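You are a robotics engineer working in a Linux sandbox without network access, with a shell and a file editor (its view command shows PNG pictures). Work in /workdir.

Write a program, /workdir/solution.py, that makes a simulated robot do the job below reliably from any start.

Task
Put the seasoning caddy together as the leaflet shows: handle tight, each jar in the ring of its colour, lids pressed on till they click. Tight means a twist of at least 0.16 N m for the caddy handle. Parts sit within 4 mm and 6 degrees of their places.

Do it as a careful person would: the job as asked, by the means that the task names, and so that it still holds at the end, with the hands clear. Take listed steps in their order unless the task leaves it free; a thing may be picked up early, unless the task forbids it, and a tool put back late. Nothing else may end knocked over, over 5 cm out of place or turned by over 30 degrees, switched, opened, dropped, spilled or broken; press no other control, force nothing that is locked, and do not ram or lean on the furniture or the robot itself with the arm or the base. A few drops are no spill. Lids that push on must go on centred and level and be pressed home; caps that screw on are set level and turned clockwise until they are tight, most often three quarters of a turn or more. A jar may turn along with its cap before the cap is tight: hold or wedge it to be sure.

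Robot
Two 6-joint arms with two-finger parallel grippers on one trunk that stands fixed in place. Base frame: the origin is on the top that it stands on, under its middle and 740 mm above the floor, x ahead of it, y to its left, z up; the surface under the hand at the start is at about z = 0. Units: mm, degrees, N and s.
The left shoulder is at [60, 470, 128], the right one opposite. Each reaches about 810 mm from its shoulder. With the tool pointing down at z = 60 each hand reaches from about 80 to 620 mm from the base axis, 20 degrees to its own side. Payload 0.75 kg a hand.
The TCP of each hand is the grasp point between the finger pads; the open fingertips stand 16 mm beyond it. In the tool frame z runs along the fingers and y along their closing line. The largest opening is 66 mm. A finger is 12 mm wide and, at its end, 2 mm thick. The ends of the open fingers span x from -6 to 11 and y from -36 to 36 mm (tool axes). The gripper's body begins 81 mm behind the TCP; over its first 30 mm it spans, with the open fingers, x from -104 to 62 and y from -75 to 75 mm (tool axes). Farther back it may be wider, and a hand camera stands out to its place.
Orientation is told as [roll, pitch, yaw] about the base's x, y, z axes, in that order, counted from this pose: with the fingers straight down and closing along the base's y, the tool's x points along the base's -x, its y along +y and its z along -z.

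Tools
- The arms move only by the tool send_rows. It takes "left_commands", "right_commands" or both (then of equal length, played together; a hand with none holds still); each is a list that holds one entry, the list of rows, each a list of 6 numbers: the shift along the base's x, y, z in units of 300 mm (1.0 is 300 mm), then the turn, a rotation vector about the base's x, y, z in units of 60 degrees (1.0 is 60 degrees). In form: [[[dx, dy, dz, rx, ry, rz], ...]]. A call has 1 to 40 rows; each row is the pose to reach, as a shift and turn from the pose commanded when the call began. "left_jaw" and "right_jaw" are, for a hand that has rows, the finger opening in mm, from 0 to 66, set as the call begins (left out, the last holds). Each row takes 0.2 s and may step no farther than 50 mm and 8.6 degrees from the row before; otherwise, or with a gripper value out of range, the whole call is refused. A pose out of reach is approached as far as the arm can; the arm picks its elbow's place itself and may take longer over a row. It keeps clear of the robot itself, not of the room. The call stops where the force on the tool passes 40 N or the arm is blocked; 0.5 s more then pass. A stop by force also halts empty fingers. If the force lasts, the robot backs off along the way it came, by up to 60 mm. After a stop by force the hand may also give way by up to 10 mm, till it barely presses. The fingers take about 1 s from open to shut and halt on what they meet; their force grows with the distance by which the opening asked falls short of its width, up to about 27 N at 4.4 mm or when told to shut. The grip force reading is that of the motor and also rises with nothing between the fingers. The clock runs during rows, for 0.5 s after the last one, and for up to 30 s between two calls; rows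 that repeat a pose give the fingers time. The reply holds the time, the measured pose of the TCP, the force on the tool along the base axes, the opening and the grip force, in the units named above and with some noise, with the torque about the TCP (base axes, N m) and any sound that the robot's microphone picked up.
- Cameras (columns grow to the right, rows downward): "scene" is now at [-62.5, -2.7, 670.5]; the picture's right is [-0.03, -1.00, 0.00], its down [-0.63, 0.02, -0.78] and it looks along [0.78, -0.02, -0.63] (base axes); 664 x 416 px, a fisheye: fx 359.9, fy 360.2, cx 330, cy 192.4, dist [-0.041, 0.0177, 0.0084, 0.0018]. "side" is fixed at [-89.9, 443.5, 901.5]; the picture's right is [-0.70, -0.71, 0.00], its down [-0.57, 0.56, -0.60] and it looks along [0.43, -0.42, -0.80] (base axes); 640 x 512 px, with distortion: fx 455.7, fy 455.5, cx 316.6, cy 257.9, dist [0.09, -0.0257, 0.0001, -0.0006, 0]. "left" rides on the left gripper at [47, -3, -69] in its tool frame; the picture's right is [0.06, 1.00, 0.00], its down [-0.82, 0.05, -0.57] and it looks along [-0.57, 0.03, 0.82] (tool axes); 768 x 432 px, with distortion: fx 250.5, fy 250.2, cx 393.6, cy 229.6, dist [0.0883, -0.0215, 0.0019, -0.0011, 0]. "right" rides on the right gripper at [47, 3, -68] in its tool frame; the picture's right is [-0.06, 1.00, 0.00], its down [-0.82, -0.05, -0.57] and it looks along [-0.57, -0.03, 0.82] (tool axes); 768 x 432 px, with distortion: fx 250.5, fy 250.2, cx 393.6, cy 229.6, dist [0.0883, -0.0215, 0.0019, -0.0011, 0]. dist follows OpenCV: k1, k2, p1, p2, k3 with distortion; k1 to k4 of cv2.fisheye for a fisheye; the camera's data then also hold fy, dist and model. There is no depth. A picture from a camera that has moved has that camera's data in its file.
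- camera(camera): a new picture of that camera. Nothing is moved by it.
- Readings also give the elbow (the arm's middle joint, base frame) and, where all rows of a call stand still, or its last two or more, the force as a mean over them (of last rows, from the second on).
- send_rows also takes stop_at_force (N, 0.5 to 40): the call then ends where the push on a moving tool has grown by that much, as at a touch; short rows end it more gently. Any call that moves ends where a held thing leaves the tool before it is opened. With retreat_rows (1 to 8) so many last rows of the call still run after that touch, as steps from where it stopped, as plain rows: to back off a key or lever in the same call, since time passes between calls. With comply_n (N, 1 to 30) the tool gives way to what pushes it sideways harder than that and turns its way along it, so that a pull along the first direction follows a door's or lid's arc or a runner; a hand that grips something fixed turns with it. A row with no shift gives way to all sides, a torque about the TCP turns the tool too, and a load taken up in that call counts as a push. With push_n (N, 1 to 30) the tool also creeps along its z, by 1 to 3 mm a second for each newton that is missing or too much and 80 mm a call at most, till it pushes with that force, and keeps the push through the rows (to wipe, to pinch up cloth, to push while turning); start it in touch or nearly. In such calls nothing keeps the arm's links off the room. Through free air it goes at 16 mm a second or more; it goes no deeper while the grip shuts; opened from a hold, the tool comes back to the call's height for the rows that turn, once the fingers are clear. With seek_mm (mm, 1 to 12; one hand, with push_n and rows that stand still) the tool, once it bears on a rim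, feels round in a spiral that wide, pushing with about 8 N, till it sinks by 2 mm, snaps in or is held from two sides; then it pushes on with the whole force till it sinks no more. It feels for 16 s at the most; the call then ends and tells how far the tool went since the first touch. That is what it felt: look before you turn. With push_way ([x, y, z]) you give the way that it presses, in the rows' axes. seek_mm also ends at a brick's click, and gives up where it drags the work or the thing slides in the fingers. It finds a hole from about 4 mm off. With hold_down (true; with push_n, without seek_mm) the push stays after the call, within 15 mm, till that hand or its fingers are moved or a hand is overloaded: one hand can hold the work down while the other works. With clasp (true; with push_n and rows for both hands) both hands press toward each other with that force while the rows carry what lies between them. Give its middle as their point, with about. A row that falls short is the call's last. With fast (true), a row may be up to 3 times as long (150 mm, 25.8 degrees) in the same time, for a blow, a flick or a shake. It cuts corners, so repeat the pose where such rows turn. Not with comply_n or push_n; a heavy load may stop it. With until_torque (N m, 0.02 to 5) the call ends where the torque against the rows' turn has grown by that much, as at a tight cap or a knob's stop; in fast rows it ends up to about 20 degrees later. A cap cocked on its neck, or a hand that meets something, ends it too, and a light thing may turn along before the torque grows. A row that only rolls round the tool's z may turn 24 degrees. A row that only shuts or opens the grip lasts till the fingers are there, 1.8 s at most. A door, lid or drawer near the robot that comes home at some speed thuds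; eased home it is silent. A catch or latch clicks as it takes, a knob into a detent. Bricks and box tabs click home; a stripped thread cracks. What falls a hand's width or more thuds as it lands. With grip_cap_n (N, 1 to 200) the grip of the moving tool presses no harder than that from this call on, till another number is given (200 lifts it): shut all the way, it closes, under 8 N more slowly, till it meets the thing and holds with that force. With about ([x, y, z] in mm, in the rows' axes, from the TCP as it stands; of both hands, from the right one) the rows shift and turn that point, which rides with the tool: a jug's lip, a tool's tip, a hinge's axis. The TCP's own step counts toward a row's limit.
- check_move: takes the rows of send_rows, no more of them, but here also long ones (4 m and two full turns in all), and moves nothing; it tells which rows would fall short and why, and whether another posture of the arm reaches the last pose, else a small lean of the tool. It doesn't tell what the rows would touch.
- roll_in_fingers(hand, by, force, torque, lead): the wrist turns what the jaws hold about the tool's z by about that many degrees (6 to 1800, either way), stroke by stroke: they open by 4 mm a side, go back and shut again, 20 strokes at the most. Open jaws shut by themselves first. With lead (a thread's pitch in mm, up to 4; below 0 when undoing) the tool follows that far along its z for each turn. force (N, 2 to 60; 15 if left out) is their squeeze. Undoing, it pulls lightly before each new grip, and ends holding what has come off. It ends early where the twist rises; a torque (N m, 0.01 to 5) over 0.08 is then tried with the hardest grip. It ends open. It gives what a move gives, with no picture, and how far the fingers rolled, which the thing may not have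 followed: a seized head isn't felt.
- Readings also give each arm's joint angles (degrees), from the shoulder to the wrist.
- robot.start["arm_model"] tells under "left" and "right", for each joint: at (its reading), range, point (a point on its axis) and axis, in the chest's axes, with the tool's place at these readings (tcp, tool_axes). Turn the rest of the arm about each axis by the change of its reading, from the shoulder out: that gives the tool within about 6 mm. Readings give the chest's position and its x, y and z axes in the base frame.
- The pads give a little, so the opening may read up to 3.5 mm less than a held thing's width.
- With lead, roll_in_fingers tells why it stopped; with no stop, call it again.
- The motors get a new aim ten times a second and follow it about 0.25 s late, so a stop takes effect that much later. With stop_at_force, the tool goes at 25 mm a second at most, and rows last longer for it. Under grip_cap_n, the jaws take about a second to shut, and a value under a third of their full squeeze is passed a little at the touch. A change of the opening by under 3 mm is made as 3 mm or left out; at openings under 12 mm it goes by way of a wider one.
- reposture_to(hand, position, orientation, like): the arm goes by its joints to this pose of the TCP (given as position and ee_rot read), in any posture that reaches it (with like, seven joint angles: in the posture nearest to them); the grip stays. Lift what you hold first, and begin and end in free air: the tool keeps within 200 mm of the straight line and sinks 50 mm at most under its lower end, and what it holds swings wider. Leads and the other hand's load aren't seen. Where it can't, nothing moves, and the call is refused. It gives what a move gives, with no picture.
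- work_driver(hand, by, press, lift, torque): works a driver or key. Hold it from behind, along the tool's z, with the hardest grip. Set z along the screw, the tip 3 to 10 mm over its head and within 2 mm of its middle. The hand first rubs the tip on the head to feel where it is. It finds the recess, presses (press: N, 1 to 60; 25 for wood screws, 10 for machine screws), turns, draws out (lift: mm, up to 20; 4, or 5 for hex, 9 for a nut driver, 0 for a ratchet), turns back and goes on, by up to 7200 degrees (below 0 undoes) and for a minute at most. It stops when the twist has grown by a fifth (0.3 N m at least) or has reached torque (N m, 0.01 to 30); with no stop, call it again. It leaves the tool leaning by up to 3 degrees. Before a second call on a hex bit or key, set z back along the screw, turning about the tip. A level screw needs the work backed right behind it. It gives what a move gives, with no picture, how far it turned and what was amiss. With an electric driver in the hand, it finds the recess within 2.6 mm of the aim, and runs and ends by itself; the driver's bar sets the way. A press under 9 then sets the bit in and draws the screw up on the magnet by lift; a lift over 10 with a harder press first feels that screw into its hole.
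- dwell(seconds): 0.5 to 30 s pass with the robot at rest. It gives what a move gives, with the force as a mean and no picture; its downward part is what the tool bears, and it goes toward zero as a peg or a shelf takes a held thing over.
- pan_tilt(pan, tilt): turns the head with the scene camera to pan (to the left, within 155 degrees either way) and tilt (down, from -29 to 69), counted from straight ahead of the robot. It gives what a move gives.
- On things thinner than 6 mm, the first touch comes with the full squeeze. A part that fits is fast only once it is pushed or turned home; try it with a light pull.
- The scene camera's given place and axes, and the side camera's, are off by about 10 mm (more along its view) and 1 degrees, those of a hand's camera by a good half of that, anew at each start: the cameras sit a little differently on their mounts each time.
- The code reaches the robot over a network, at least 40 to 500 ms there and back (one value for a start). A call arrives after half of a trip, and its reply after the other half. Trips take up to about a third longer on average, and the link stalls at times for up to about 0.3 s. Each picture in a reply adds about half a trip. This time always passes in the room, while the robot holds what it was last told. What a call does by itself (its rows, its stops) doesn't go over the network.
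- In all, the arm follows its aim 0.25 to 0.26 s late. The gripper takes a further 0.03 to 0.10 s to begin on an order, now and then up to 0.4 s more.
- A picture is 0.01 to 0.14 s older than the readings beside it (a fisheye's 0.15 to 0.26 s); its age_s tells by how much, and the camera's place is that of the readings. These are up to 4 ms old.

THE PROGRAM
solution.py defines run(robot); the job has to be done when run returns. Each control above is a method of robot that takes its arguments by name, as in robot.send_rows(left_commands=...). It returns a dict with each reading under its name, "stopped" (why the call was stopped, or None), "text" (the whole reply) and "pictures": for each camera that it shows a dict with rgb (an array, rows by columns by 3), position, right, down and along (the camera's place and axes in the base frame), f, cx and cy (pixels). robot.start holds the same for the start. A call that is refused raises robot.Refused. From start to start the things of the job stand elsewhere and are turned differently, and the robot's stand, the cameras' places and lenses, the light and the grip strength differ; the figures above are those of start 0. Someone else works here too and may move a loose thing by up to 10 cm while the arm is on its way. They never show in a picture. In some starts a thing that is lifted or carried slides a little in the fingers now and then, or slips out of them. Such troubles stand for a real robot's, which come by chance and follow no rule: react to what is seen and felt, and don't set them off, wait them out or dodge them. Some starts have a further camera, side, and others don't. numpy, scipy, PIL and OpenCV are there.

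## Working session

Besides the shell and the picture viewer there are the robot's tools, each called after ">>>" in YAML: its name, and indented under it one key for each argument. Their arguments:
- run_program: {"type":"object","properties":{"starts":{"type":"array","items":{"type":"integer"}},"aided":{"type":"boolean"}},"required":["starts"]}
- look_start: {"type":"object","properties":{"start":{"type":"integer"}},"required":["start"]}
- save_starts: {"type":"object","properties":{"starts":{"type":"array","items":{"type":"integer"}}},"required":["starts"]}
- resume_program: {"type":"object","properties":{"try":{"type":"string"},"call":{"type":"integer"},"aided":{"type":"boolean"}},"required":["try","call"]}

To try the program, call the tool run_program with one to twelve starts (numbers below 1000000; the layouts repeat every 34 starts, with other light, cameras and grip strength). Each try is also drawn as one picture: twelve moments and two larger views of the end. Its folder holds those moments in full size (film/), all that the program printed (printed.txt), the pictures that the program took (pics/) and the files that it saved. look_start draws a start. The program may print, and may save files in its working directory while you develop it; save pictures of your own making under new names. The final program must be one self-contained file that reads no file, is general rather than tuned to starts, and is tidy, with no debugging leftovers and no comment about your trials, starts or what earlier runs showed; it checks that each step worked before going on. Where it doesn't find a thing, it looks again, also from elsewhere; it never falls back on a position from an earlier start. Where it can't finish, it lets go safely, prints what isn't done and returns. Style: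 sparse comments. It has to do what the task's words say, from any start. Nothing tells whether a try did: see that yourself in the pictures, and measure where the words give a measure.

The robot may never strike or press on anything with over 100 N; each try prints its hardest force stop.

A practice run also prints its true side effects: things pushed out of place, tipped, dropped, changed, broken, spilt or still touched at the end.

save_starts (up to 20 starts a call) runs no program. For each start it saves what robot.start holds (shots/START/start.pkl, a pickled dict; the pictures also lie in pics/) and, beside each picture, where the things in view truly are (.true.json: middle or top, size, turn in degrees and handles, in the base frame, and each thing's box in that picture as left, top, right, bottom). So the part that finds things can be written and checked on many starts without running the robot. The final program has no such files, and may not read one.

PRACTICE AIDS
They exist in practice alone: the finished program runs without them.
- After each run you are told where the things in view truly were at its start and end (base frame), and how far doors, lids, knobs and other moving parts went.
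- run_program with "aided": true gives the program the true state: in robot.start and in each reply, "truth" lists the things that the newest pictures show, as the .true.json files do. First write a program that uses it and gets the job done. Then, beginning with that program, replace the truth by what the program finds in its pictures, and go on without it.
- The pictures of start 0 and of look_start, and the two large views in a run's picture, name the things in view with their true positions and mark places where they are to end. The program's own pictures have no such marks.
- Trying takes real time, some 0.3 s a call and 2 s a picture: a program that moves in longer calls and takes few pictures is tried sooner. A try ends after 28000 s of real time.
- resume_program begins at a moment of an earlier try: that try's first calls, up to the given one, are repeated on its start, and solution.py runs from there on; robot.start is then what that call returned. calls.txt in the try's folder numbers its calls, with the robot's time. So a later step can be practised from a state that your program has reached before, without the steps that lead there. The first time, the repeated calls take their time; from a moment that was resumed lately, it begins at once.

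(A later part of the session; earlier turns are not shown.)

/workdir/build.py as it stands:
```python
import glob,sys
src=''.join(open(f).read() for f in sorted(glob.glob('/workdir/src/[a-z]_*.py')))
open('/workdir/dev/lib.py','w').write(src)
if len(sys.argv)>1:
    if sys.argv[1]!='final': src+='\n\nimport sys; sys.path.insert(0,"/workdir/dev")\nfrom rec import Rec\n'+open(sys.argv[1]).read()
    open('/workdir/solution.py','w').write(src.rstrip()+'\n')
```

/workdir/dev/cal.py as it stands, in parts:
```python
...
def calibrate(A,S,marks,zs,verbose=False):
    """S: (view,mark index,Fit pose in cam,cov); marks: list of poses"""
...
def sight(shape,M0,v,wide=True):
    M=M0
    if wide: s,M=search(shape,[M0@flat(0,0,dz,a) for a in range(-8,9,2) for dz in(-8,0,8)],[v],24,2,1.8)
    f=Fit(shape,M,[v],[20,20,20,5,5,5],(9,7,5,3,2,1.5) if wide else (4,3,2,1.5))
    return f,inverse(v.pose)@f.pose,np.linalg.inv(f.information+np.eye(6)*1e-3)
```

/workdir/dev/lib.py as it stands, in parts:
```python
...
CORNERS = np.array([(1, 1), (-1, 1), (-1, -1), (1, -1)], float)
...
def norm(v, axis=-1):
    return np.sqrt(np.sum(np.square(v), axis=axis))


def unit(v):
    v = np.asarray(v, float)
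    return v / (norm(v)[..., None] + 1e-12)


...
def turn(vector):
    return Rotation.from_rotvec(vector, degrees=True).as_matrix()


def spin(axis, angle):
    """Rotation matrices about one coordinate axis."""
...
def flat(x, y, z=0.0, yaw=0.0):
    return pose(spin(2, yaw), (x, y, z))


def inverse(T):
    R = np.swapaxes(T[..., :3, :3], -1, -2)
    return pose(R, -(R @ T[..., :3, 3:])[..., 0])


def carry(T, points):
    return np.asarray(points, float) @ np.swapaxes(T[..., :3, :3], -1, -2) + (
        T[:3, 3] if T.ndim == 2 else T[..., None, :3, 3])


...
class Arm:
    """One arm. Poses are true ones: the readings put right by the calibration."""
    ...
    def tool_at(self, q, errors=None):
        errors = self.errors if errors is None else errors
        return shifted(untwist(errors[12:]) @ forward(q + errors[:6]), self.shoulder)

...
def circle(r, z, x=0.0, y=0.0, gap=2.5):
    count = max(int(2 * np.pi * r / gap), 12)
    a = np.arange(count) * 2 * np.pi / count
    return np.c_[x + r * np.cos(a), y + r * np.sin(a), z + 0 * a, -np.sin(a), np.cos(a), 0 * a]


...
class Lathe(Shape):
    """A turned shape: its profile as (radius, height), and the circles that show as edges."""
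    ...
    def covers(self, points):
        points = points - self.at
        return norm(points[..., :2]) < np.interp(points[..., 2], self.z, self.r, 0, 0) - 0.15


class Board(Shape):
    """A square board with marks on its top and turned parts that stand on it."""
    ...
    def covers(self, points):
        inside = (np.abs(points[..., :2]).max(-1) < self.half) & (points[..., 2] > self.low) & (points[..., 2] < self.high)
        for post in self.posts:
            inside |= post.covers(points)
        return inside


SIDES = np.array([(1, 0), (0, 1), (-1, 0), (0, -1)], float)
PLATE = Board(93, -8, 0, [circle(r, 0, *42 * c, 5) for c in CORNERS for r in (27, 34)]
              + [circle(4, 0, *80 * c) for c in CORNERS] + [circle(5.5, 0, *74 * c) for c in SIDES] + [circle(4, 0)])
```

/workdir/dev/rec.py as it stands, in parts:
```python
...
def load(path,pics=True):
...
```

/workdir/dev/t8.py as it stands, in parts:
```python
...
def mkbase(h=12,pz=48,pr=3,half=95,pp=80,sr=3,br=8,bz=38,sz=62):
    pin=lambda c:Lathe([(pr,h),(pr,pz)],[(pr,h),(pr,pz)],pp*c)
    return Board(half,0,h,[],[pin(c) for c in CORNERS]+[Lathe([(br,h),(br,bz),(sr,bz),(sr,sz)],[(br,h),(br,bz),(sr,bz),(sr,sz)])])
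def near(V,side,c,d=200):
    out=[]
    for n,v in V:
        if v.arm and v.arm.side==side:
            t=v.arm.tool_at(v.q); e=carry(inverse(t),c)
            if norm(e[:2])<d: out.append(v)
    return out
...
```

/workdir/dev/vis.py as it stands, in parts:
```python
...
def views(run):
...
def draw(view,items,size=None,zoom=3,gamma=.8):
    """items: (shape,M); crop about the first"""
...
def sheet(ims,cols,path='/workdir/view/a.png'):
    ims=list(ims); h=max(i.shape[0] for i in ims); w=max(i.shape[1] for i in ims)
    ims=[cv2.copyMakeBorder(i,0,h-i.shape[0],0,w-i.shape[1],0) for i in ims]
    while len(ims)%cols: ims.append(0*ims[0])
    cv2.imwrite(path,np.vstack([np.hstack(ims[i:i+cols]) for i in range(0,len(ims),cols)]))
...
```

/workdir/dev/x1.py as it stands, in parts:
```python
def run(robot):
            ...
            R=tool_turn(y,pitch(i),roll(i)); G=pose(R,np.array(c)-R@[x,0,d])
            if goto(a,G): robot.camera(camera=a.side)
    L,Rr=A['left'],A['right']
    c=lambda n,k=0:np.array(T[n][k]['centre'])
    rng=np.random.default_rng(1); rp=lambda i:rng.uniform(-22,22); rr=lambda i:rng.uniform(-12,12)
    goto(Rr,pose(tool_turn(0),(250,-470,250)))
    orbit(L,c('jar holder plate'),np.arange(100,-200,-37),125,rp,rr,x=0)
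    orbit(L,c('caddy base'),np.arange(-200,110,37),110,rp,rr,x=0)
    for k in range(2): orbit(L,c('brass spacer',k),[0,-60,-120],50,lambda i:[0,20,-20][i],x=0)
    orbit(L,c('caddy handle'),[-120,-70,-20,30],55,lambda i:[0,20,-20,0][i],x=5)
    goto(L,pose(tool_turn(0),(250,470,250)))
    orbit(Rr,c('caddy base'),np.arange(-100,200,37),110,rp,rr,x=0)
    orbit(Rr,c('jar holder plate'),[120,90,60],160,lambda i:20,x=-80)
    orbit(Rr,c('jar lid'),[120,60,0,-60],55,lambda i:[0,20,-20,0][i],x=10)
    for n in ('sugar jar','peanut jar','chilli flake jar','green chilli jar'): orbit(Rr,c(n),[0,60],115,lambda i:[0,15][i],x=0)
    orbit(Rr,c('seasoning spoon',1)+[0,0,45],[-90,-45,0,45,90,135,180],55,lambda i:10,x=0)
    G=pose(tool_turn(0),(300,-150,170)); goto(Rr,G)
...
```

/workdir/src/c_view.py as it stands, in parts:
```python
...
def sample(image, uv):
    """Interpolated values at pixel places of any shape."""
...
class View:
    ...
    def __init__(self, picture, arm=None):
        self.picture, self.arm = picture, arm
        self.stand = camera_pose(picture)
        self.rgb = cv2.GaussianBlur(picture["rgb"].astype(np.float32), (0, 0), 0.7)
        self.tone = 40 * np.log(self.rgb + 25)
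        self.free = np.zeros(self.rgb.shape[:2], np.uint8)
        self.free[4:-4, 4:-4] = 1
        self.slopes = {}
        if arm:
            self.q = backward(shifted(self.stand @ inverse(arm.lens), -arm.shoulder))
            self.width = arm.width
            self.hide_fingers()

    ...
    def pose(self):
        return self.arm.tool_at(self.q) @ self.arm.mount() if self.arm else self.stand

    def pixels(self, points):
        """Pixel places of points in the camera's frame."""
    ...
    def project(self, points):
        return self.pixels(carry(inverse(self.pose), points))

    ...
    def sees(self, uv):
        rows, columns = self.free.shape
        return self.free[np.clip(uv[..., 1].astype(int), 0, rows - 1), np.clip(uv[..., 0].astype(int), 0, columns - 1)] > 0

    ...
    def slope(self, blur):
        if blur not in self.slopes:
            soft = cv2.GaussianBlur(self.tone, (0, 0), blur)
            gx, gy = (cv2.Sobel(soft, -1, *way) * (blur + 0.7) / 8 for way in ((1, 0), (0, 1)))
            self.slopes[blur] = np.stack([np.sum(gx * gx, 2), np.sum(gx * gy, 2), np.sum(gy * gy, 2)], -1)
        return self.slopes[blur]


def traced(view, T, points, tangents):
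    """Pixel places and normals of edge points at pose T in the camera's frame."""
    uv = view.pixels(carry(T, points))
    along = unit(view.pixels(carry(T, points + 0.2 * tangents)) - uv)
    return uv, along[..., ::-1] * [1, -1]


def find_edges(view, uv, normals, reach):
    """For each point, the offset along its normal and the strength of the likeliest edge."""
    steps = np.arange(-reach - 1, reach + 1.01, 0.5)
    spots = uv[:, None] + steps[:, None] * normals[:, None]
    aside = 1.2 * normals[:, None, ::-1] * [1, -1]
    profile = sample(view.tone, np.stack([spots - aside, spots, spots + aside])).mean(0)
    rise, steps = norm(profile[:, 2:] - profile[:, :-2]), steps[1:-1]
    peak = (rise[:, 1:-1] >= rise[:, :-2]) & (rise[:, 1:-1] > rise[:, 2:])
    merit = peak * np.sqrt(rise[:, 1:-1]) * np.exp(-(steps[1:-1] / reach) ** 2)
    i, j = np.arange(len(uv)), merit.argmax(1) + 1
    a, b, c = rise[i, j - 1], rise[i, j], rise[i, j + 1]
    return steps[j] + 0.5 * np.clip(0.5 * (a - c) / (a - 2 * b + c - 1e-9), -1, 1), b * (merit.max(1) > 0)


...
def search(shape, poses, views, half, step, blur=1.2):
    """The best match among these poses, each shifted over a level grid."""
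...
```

View /workdir/view/a.png

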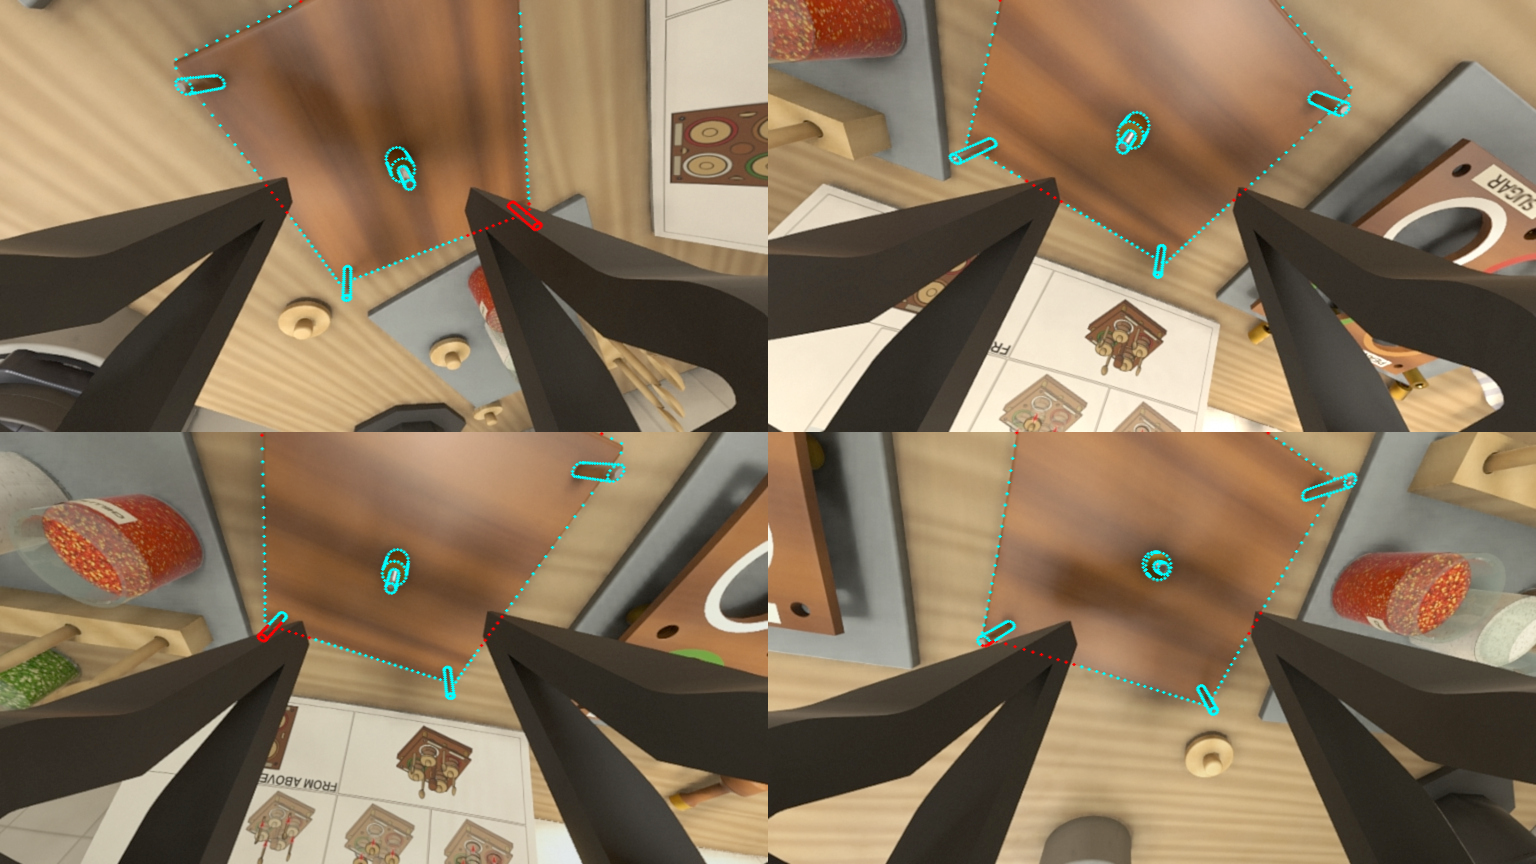

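```bash
cd /workdir && cat > dev/meas.py <<'E'
from cal import *
def visible(shape,eye):
    lines=shape.lines(eye); ways=unit(eye-lines[:,:3])
    probes=lines[:,None,:3]+ways[:,None]*np.array([1.0,2,4,7,11,16,22,30,40,52,66])[:,None]
    return ~shape.covers(probes).any(1)
def measure(make,par,free,groups,spread,vspread=(.3,.3,.3,.1,.1,.1),reaches=(4,3,3,2,2,1.5,1.5),psd=3.):
    """groups: list of [M, views]; returns par; per view corrections marginalised"""
    par=dict(par); corr={}
    for reach in reaches:
        sh=make(**par); shs=[make(**{**par,k:par[k]+1e-3}) for k in free]
        n=len(free); N=n+6*len(groups); H=np.zeros((N,N)); g=np.zeros(N); keep=[]; tot=[]
        for gi,(M,vs) in enumerate(groups):
            for v in vs:
                c=corr.get((gi,id(v)),np.zeros(6)); Mv=pose(turn(c[3:])@M[:3,:3],M[:3,3]+c[:3])
                C=v.pose; T=inverse(C)@Mv; eye=inverse(T)[:3,3]; L=sh.lines(eye); vis=visible(sh,eye)
                uv,nr=traced(v,T,L[:,:3],L[:,3:]); vis&=v.sees(uv)&v.sees(uv+reach*nr)&v.sees(uv-reach*nr)
                if vis.sum()<5: continue
                P=L[vis,:3]; uv=uv[vis]; nr=nr[vis]
                pull=np.einsum('anb,nb->na',v.pixels(carry(T,P)+.1*C[:3,None,:3])-uv,nr)/.1
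                J=np.c_[pull,np.radians(np.cross(P@Mv[:3,:3].T,pull))]
                Jp=[]
                for s2 in shs:
                    L2=s2.lines(eye)
                    Jp.append(((v.pixels(carry(T,L2[vis,:3]))-uv)*nr).sum(1)/1e-3 if len(L2)==len(L) else 0*J[:,0])
                Jp=np.array(Jp).T.reshape(len(J),n); Jp[abs(Jp)>20]=0
                off,st=find_edges(v,uv,nr,reach); w=np.clip(st/2.5-.2,0,1)/(1+(off/(.5*reach))**2)**2/.5**2
                tot.append(np.mean((abs(off)<.6)*np.clip(st-.5,0,1)))
                A=np.zeros((len(J),N)); A[:,:n]=Jp; A[:,n+6*gi:n+6*gi+6]=J
                Hv=J.T@(J*w[:,None])+np.diag(1/np.square(vspread)); gv=J.T@(w*off)-c/np.square(vspread); X=A.T@(J*w[:,None])
                H+=A.T@(A*w[:,None])-X@np.linalg.solve(Hv,X.T); g+=A.T@(w*off)-X@np.linalg.solve(Hv,gv); keep.append((gi,v,Hv,gv,X,c))
        H+=np.diag(np.r_[np.ones(n)/psd**2,np.tile(1/np.square(spread),len(groups))])
        x=np.linalg.solve(H,g)
        for k,d in zip(free,x): par[k]+=d
        for gi,G in enumerate(groups):
            d=x[n+6*gi:n+6*gi+6]; G[0]=pose(turn(d[3:])@G[0][:3,:3],G[0][:3,3]+d[:3])
        for gi,v,Hv,gv,X,c in keep: corr[gi,id(v)]=c+np.linalg.solve(Hv,gv-X.T@x)
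    sd=np.sqrt(np.diag(np.linalg.inv(H)))
    print(' '.join(f'{k}={par[k]:.2f}({s:.2f})' for k,s in zip(free,sd)),'share',np.mean(tot).round(3),len(tot))
    def posed(gi,v):
        c=corr.get((gi,id(v)),np.zeros(6)); M=groups[gi][0]; return pose(turn(c[3:])@M[:3,:3],M[:3,3]+c[:3])
    return par,posed
E
cat > dev/t9.py <<'E'
from meas import *
from t8 import mkbase,near
import pickle
def mkplate(half=93,th=8,rp=42,ri=27,ro=34,pp=80,pr=4,sp=74,sr=5.5,cr=4,rz=0):
    return Board(half,-th,0,[circle(r,rz,*rp*c,5) for c in CORNERS for r in(ri,ro)]+[circle(pr,0,*pp*c) for c in CORNERS]+[circle(sr,0,*sp*c) for c in SIDES]+[circle(cr,0)])
def prep(st,BASE,verbose=False):
    A,V,T=views(f'runs/008_start{st}')
    p=T['jar holder plate'][0]; M0=flat(*p['centre'][:2],36,p['yaw']); b=T['caddy base'][0]; B=flat(*b['centre'][:2],0,b['yaw'])
    VP=near(V,'left',p['centre'],15); VB=near(V,'left',b['centre'],15)+near(V,'right',b['centre'],15)
    for rep in range(2):
        F=[sight(PLATE,M0,v) for v in VP]+[sight(BASE,B,v) for v in VB]
        S=[(v,int(i>=len(VP)))+f[1:] for i,(v,f) in enumerate(zip(VP+VB,F)) if f[0].share>.45]
        M0,B=calibrate(A,S,[M0,B],[36,0],verbose and rep==1)
    return A,V,T,M0,B,VP,VB
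if __name__=='__main__':
    Arm.SPREAD[12:14]=2
    D=[prep(st,mkbase(h=14,bz=40),True) for st in (0,14,27)]
    for tone in ('log','lin'):
        if tone=='lin':
            for d in D:
                for n,v in d[1]: v.tone=v.rgb*.3
        par=dict(half=93,th=8,rp=42,ri=27,ro=34,pp=80,pr=4,sp=74,sr=5.5,cr=4,rz=0)
        measure(mkplate,par,list(par),[[d[3],d[5]] for d in D],[3,3,.05,.05,.05,3])
        par=dict(h=14,pz=48,pr=3,half=95,pp=80,sr=3,br=8,bz=40,sz=62)
        measure(mkbase,par,list(par),[[d[4],d[6]] for d in D],[3,3,.05,.05,.05,3])
E
python3 dev/t9.py
```

```text
chi2 [  3.   4.   7.   6.   4.   4.   4.  14.   6.   9.   7.  28.  17.  10.   2.  26.  15.   1. 105.   2.]
[ 0.51  0.3  -0.25 -1.11  2.56  1.62 -0.19  5.05 -0.94  0.18 -0.21 -0.12  0.27  1.18 -0.17 -0.12 -0.01  0.01]
  sd [0.23 0.1  0.1  0.04 0.07 0.6  0.12 0.5  0.25 0.03 0.03 0.58 1.97 1.54 0.36 0.06 0.06 0.1 ]
[ 0.58  0.06  0.07 -0.2   0.36  1.08 -1.33 -0.38  1.38  0.19  0.18  0.04 -0.27 -1.18 -0.11 -0.03 -0.02  0.01]
  sd [0.24 0.16 0.14 0.08 0.09 0.63 0.2  0.51 0.46 0.05 0.05 0.58 1.97 1.54 0.39 0.09 0.08 0.1 ]
[[ 344.74  247.61   35.63  -92.87]
 [ 322.39  -17.1     0.52 -102.27]] [0.09 0.18 0.17 0.19 0.11 0.06]
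chi2 [   8.    2.    6.    9.    4.    3.    8.    6.    3.   33.    4. 1830.    5.   29.    6.    1.    8.   12.   22.   17.    3.]
[-0.73  0.56 -0.32  2.38  1.11  4.51 -0.68  0.61  3.43 -0.16 -0.48  0.11 -0.06 -2.08 -0.22  0.07 -0.27 -0.01]
  sd [0.22 0.11 0.11 0.04 0.07 0.6  0.12 0.49 0.28 0.03 0.03 0.58 1.97 1.5  0.36 0.07 0.06 0.1 ]
[  0.51   0.01   0.34  -2.58   1.16  -0.11 -11.71  -1.99   9.97   0.     0.41   0.04   0.06   2.08  -0.21  -0.03  -0.04   0.01]
  sd [0.23 0.13 0.1  0.06 0.07 0.61 0.16 0.4  0.35 0.04 0.05 0.59 1.97 1.5  0.38 0.09 0.07 0.1 ]
[[305.16 205.45  35.56 -94.9 ]
 [297.13 -30.04   0.67 -89.98]] [0.23 0.15 0.16 0.13 0.09 0.07]
chi2 [12.  2.  2.  9. 12. 28.  5.  2.  6. 33. 30. 22. 11. 15.  1. 39. 11.  4. 15. 11.]
[ 0.62  0.39 -0.2  -1.76  0.15  3.73  5.76 -2.76 -1.63  0.32 -0.03  0.19  0.29  0.9   0.17 -0.09 -0.28  0.01]
  sd [0.23 0.11 0.1  0.04 0.08 0.6  0.14 0.56 0.29 0.03 0.04 0.58 1.97 1.53 0.36 0.07 0.07 0.1 ]
[ 0.65  0.09 -0.09 -1.27 -0.65  2.35 -5.46  2.8  -0.01 -0.47  0.63 -0.04 -0.29 -0.9  -0.2  -0.03 -0.01  0.01]
  sd [0.24 0.15 0.14 0.07 0.09 0.63 0.22 0.47 0.44 0.05 0.05 0.59 1.97 1.53 0.39 0.09 0.08 0.1 ]
[[300.68 249.04  35.4    7.05]
 [304.99 -17.11   0.61 -80.66]] [0.12 0.1  0.2  0.24 0.17 0.05]
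half=92.93(0.03) th=7.60(2.84) rp=42.02(0.02) ri=26.95(0.01) ro=34.08(0.01) pp=79.96(0.03) pr=3.96(0.01) sp=74.07(0.03) sr=5.38(0.01) cr=3.59(0.02) rz=0.27(0.04) share 0.91 27
h=15.51(0.18) pz=47.01(0.15) pr=2.83(0.01) half=94.21(0.09) pp=80.30(0.07) sr=3.10(0.01) br=7.88(0.01) bz=41.87(0.16) sz=58.86(0.17) share 0.732 35
half=93.01(0.03) th=7.44(2.86) rp=42.04(0.02) ri=27.13(0.01) ro=34.03(0.01) pp=80.03(0.03) pr=4.06(0.01) sp=74.07(0.03) sr=5.62(0.01) cr=3.91(0.02) rz=0.23(0.04) share 0.963 27
h=15.53(0.18) pz=47.22(0.16) pr=2.91(0.01) half=94.29(0.09) pp=80.27(0.07) sr=2.98(0.01) br=7.92(0.01) bz=42.15(0.16) sz=58.68(0.16) share 0.779 35
```

```bash
cd /workdir && python3 - <<'E'
s=open('src/c_view.py').read()
s=s.replace("""        self.tone = 40 * np.log(self.rgb + 25)
""","")
s=s.replace("""profile = sample(view.tone, np.stack([spots - aside, spots, spots + aside])).mean(0)
    rise, steps = norm(profile[:, 2:] - profile[:, :-2]), steps[1:-1]""","""profile = sample(view.rgb, np.stack([spots - aside, spots, spots + aside])).mean(0)
    rise = 40 * norm(profile[:, 2:] - profile[:, :-2]) / (profile.mean((1, 2))[:, None] + 25)
    steps = steps[1:-1]""")
s=s.replace("soft = cv2.GaussianBlur(self.tone, (0, 0), blur)","soft = cv2.GaussianBlur(40 * np.log(self.rgb + 25), (0, 0), blur)")
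open('src/c_view.py','w').write(s)
E
python3 build.py; cat > dev/t10.py <<'E'
from t9 import *
Arm.SPREAD[12:14]=2
D=[prep(st,mkbase(h=15.5,bz=42,pz=47.2,half=94.3,sz=58.7)) for st in (0,14,27)]
for d in D:
    for n,v in d[1]: v.slopes={}
pickle.dump([([a.errors for a in d[0].values()],d[3],d[4]) for d in D],open('dev/cal008.pkl','wb'))
class Nothing:
    def __init__(s,z): s.z=z
    def edges(s,eye): return np.array([[0,0,s.z]]),0
C=[]
for d in D:
    for v in d[6]:
        for c in list(CORNERS*80)+[(0,0)]:
            M=d[4]@flat(*c); P=carry(M,[0,0,45]); uv=v.project(P); e=v.pose[:3,3]-P
            if v.sees(uv) and 30<uv[0]<740 and 30<uv[1]<400: C.append((norm(e),c[0]==0,v,M,np.degrees(np.arccos(e[2]/norm(e)))))
C.sort(key=lambda c:c[0])
ims=[draw(c[2],[(Nothing(40),c[3])],80,3.5) for c in C if not c[1]][:5]+[draw(c[2],[(Nothing(45),c[3])],80,3.5) for c in C if c[1] and c[4]>12][:5]
ims+=[draw(v,[(Nothing(0),flat(*t['centre']))],80,3.5) for d in D[:2] for t in d[2]['brass spacer'][:2] for v in near(d[1],'left',t['centre'],8)][:10]
sheet(ims,5)
E
python3 dev/t10.py
```

```text
(no output)
```

View /workdir/view/a.png

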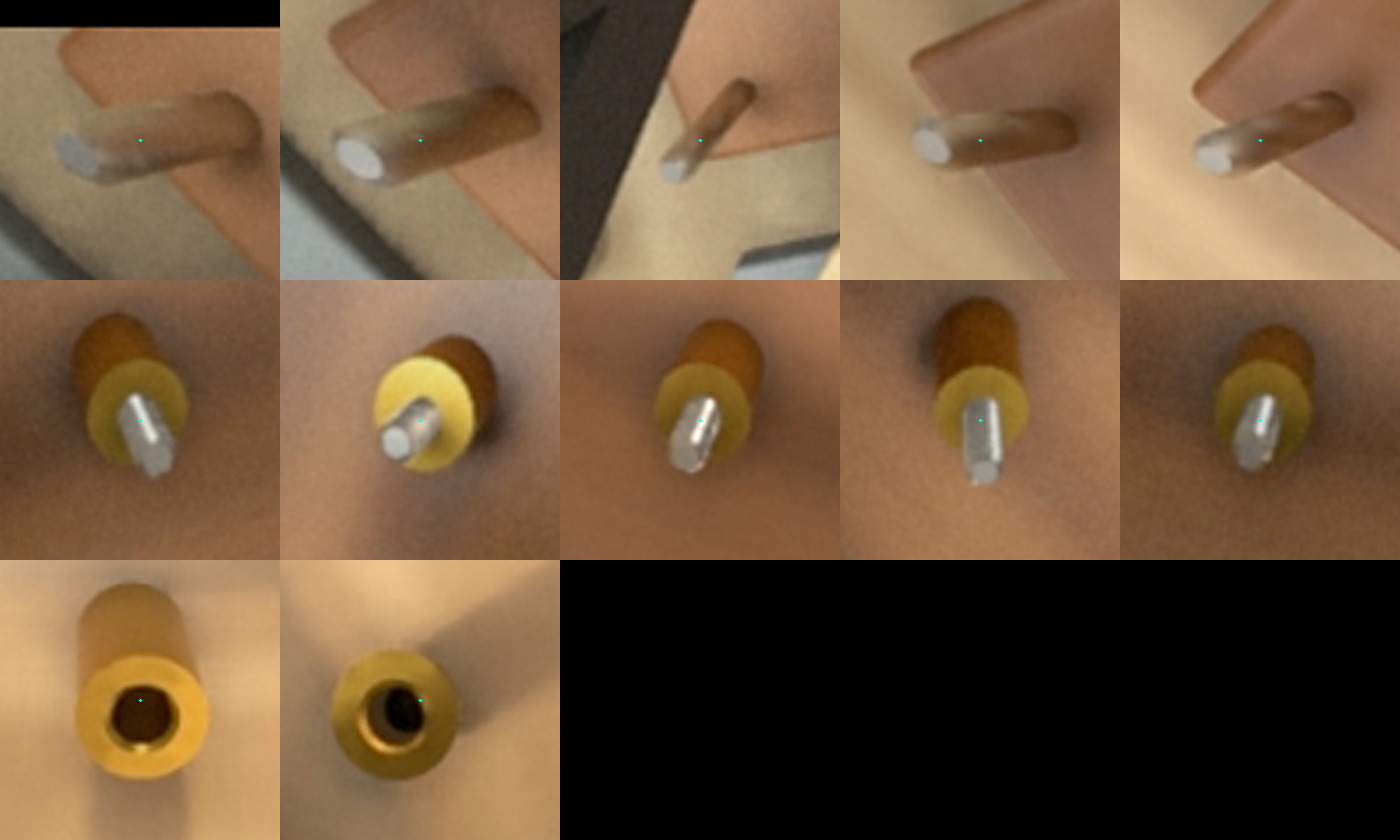

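```bash
cd /workdir && cat > dev/d8.py <<'E'
from meas import *
import pickle
def data():
    D=[]
    for st,(E,P,B) in zip((0,14,27),pickle.load(open('/workdir/dev/cal008.pkl','rb'))):
        A,V,T=views(f'/workdir/runs/008_start{st}')
        for a,e in zip(A.values(),E): a.errors=e
        sh=B[:3,3]-[*T['caddy base'][0]['centre'][:2],B[2,3]]
        for l in T.values():
            for t in l: t['c']=np.array(t['centre'])+sh
        D.append((A,V,T,P,B))
    return D
def aimed(V,c,d=16,side=None):
    out=[]
    for n,v in V:
        if v.arm and side in(None,v.arm.side):
            e=carry(inverse(v.arm.tool_at(v.q)),c)
            if norm(e[:2])<d and e[2]<170: out.append(v)
    return out
class Nothing:
    def __init__(s,z=0): s.z=z
    def edges(s,eye): return np.array([[0,0,s.z]]),0
E
cat > dev/t11.py <<'E'
from d8 import *
D=data(); ims=[]
for name,size,n,d in (('caddy handle',220,5,20),('jar lid',150,5,25),('peanut jar',150,2,20),('sugar jar',150,2,20),('green chilli jar',150,1,20)):
    l=[draw(v,[(Nothing(),flat(*t['c']))],size,300/size) for A,V,T,P,B in D for t in T[name][:1] for v in aimed(V,t['c'],d)]
    print(name,len(l)); ims+=l[::max(1,len(l)//n)][:n]
A,V,T,P,B=D[1]; t=T['seasoning spoon'][1]
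ims+=[draw(v,[(Nothing(20),flat(*t['c']))],150,2) for v in aimed(V,t['c']+[0,0,45],12)][:5]
sheet(ims,5)
E
python3 dev/t11.py
```

```text
caddy handle 11
jar lid 12
peanut jar 6
sugar jar 6
green chilli jar 6
```

View /workdir/view/a.png

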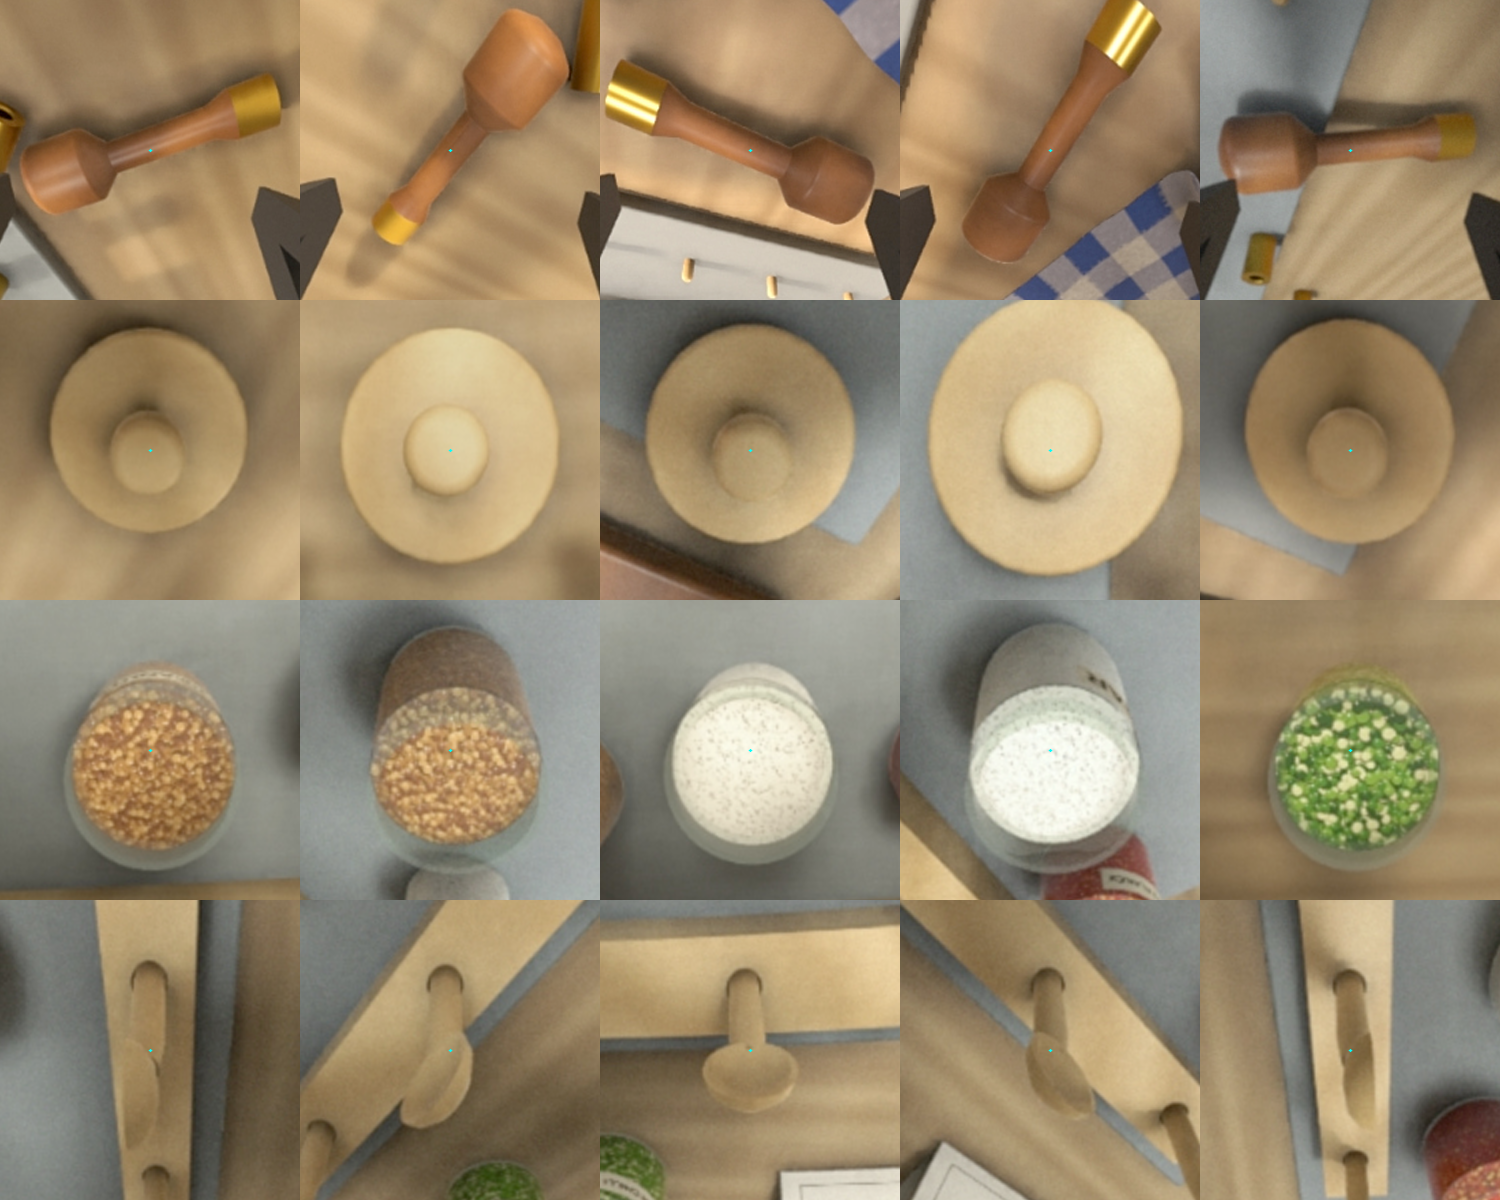

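```bash
cd /workdir && cat > dev/t12.py <<'E'
from d8 import *
D=data(); ims=[]
def show(make,par,posed,G,size,n):
    l=[draw(v,[(make(**par),posed(i,v))],size,300/size) for i,(M,vs) in enumerate(G) for v in vs]
    ims.extend(l[::max(1,len(l)//n)][:n])
def mkh(fr=9,fz=14,z1=18,z2=28,sr=6,z3=64,z4=71,kr=14,z5=89,tr=10,L=94):
    return Lathe([(fr,0),(fr,fz),(fr,z1),(sr,z2),(sr,z3),(kr,z4),(kr,z5),(tr,L)],[(fr,0),(fr,fz),(kr,z4),(tr,L)])
G=[]
for A,V,T,P,B in D:
    t=T['caddy handle'][0]; vs=aimed(V,t['c'],20)
    s,M=search(mkh(),[flat(*t['c'],a)@pose(spin(1,t['tilt']))@flat(0,0,-47) for a in range(0,360,4)],vs,8,1.5); G.append([M,vs]); print(t,s)
par=dict(fr=9,fz=14,z1=18,z2=28,sr=6,z3=64,z4=71,kr=14,z5=89,tr=10,L=94)
par,posed=measure(mkh,par,list(par),G,[3,3,3,3,3,3],reaches=(6,5,4,3,3,2,2,1.5)); show(mkh,par,posed,G,200,5)
def mkl(R=26.5,z1=8,z2=12,kr=9,z3=24,tr=7,H=26,pr=22):
    return Lathe([(pr,0),(pr,z1),(R,z1),(R,z2),(kr,z2),(kr,z3),(tr,H)],[(R,z1),(R,z2),(kr,z2),(kr,z3)])
G=[]
for A,V,T,P,B in D:
    t=T['jar lid'][0]; vs=aimed(V,t['c'],25); print(t)
    s,M=search(mkl(),[flat(*t['c'][:2],t['foot_top_z'][0])],vs,8,1.); 
    if t['tilt']==0: G.append([M,vs])
par=dict(R=26.5,z1=8,z2=12,kr=9,z3=24,tr=7,H=26,pr=22)
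par,posed=measure(mkl,par,['R','z1','z2','kr','z3'],G,[3,3,.01,.01,.01,.01],(.6,.6,.3,.1,.1,.1),reaches=(6,5,4,3,3,2,2,1.5)); show(mkl,par,posed,G,150,5)
def mkj(R=26,r=24,z0=3,f=46,H=66):
    return Lathe([(r,z0),(r,f)],[(r,z0),(r,f),(R,H)])
for name in('peanut jar','sugar jar','green chilli jar','chilli flake jar'):
    G=[]
    for A,V,T,P,B in D:
        t=T[name][0]; vs=aimed(V,t['c'],10)
        if t['tilt']==0: G.append([search(mkj(),[flat(*t['c'][:2],t['foot_top_z'][0])],vs,8,1.)[1],vs])
    par=dict(R=26,r=24,z0=3,f=46,H=66)
    par,posed=measure(mkj,par,list(par),G,[3,3,.01,.01,.01,.01],(.6,.6,.3,.1,.1,.1),reaches=(6,5,4,3,3,2,2,1.5)); show(mkj,par,posed,G,150,2)
def mks(R=8,h=4.3,L=26): return Lathe([(R,0),(R,L)],[(R,0),(R,L),(h,0),(h,L)],gap=1.5)
G=[]
for A,V,T,P,B in D:
    for t in T['brass spacer'][:2]:
        vs=aimed(V,t['c'],8)
        if vs: G.append([search(mks(),[flat(*t['c'],a)@pose(spin(1,t['tilt']))@flat(0,0,-13) for a in range(0,180,4)],vs,8,1.)[1],vs])
par=dict(R=8,h=4.3,L=26)
par,posed=measure(mks,par,list(par),G,[3,3,3,3,3,3],reaches=(4,3,3,2,2,1.5)); show(mks,par,posed,G,70,2)
sheet(ims,5)
E
python3 dev/t12.py
```

```text
{'name': 'caddy handle', 'centre': [554.0, 398.0, 12.0], 'size': [28.0, 28.0, 94.0], 'yaw': 71.0, 'tilt': 85, 'foot_top_z': [-10.0, 34.0], 'c': array([548.28, 398.71,  12.  ])} 0.5395509114786357
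{'name': 'caddy handle', 'centre': [332.0, 435.0, 12.0], 'size': [28.0, 28.0, 94.0], 'yaw': -87.0, 'tilt': 85, 'foot_top_z': [-10.0, 34.0], 'c': array([328.4 , 434.92,  12.  ])} 0.49938269014711734
{'name': 'caddy handle', 'centre': [454.0, 347.0, 19.0], 'size': [28.0, 28.0, 94.0], 'yaw': 21.0, 'tilt': 78, 'foot_top_z': [-5.0, 43.0], 'c': array([455.5 , 346.21,  19.  ])} 0.5258783128526475
fr=8.86(0.03) fz=14.06(0.05) z1=13.75(0.25) z2=22.50(0.26) sr=5.88(0.02) z3=60.29(0.15) z4=68.82(0.14) kr=13.70(0.03) z5=90.04(0.22) tr=9.60(0.11) L=92.40(0.18) share 0.745 11
{'name': 'jar lid', 'centre': [149.0, -112.0, 13.0], 'size': [53.0, 53.0, 26.0], 'yaw': 25.0, 'tilt': 0, 'foot_top_z': [0.0, 26.0], 'c': array([ 143.28, -111.29,   13.  ])}
{'name': 'jar lid', 'centre': [246.0, -170.0, 23.0], 'size': [53.0, 53.0, 26.0], 'yaw': 180.0, 'tilt': 0, 'foot_top_z': [10.0, 36.0], 'c': array([ 242.4 , -170.08,   23.  ])}
{'name': 'jar lid', 'centre': [215.0, -196.0, 23.0], 'size': [53.0, 53.0, 26.0], 'yaw': -171.0, 'tilt': 0, 'foot_top_z': [10.0, 36.0], 'c': array([ 216.5 , -196.79,   23.  ])}
R=26.11(0.08) z1=5.12(0.41) z2=10.64(0.39) kr=8.82(0.03) z3=23.12(0.36) share 0.756 12Traceback (most recent call last):
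  File "/workdir/dev/t12.py", line 29, in <module>
    if t['tilt']==0: G.append([search(mkj(),[flat(*t['c'][:2],t['foot_top_z'][0])],vs,8,1.)[1],vs])
                               ~~~~~~^^^^^^^^^^^^^^^^^^^^^^^^^^^^^^^^^^^^^^^^^^^^^^^^^^^^^^
  File "/workdir/dev/lib.py", line 465, in search
    score, seen = np.sum([outline_score(shape, M, shifts, view, blur) for view in views], 0)
    ^^^^^^^^^^^
TypeError: cannot unpack non-iterable numpy.float64 object
```

View /workdir/view/a.png

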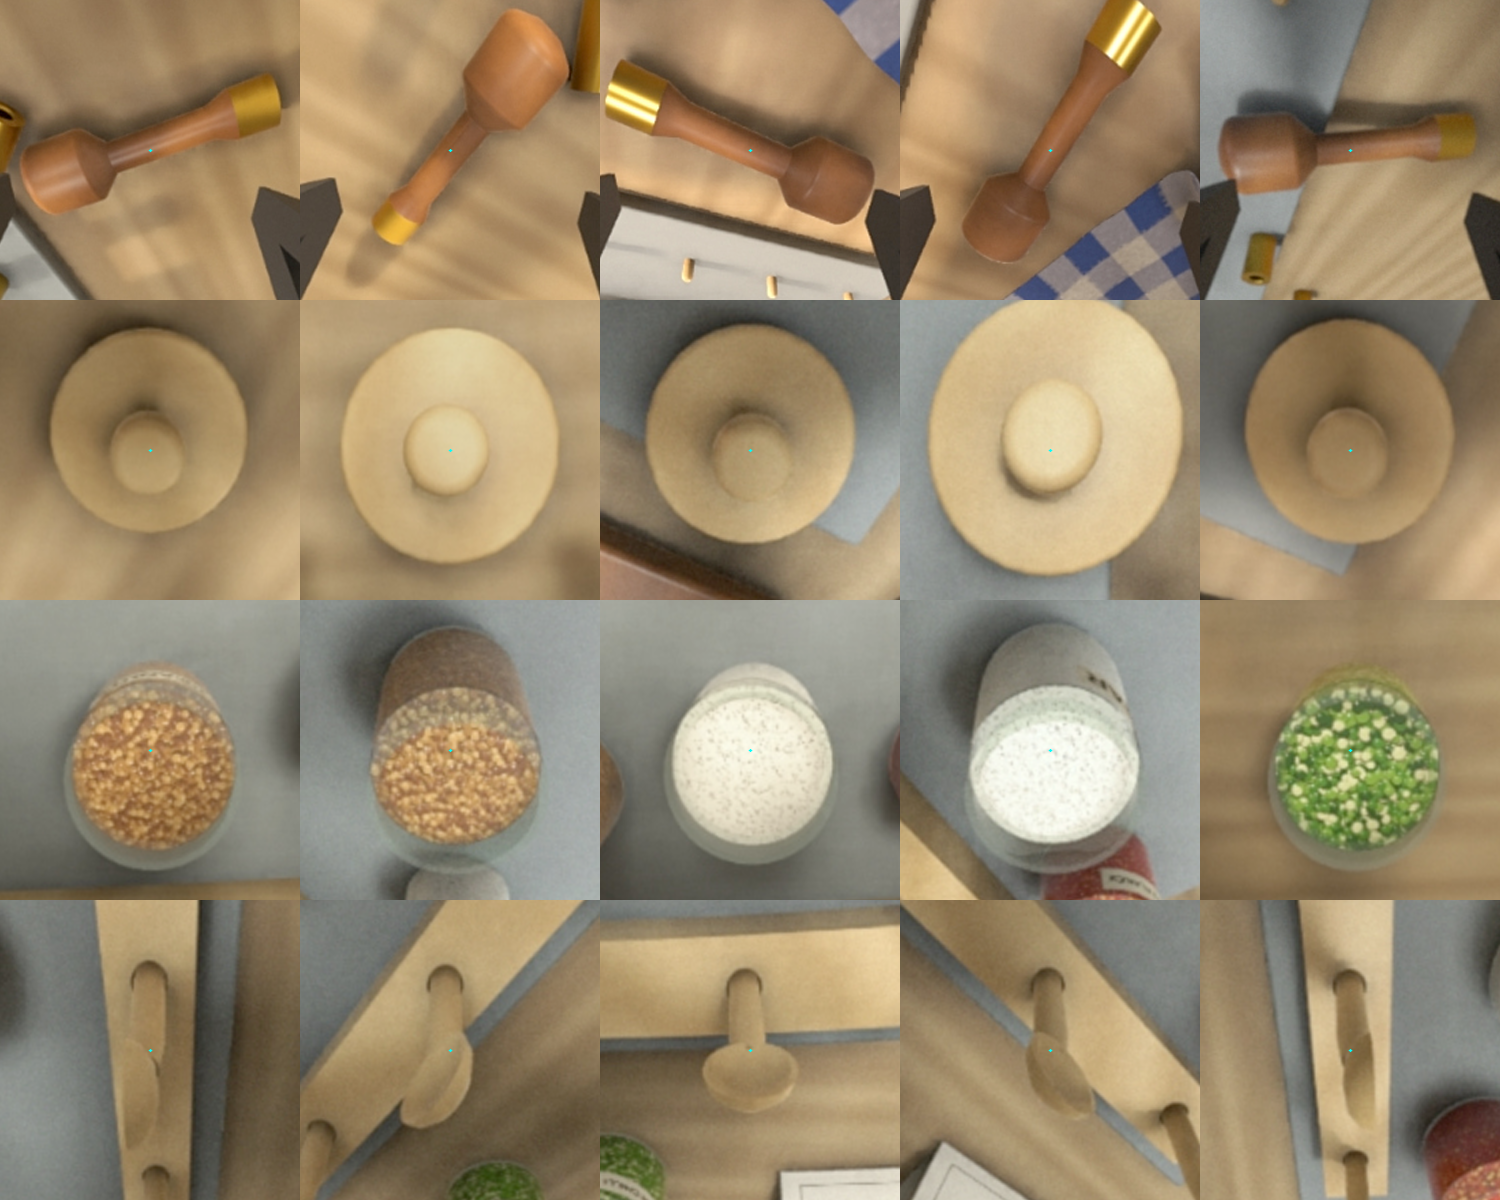

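```bash
cd /workdir && cat >> dev/d8.py <<'E'
def insight(V,c,d=260,side=None,m=25):
    out=[]
    for n,v in V:
        if v.arm and side in(None,v.arm.side) and norm(v.pose[:3,3]-c)<d:
            uv=v.project(np.array(c)+m*np.r_[np.eye(3),-np.eye(3)])
            if v.sees(uv).all(): out.append(v)
    return out
E
sed -i "s/t=T\[name\]\[0\]; vs=aimed(V,t\['c'\],10)/t=T[name][0]; vs=insight(V,t['c'],240)/; s/if t\['tilt'\]==0: G.append(\[search(mkj/if t['tilt']==0 and vs: G.append([search(mkj/; s/vs=aimed(V,t\['c'\],8)/vs=insight(V,t['c'],170,m=12)/; s/for t in T\['brass spacer'\]\[:2\]/for t in T['brass spacer']/; s/; print(t,s)//; s/; print(t)//; s/\[3,3,.01,.01,.01,.01\],(.6,.6,.3,.1,.1,.1)/[3,3,.01,.01,.01,.01],(1,1,.3,.1,.1,.1)/" dev/t12.py; python3 dev/t12.py
```

```text
fr=8.86(0.03) fz=14.06(0.05) z1=13.75(0.25) z2=22.50(0.26) sr=5.88(0.02) z3=60.29(0.15) z4=68.82(0.14) kr=13.70(0.03) z5=90.04(0.22) tr=9.60(0.11) L=92.40(0.18) share 0.745 11
R=25.86(0.13) z1=6.32(0.65) z2=11.80(0.61) kr=8.74(0.05) z3=24.24(0.55) share 0.759 12
R=25.83(0.06) r=24.33(0.06) z0=-0.27(0.48) f=46.31(0.36) H=65.47(0.32) share 0.445 11
R=25.97(0.05) r=25.70(0.04) z0=1.14(0.36) f=50.06(0.27) H=65.88(0.24) share 0.715 22
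R=24.98(0.16) r=23.41(0.15) z0=5.86(1.30) f=48.92(1.00) H=67.42(0.88) share 0.416 6
R=25.94(0.06) r=24.38(0.05) z0=1.16(0.41) f=46.39(0.32) H=65.95(0.28) share 0.436 17
R=7.89(0.02) h=4.30(0.02) L=26.24(0.06) share 0.844 24
```

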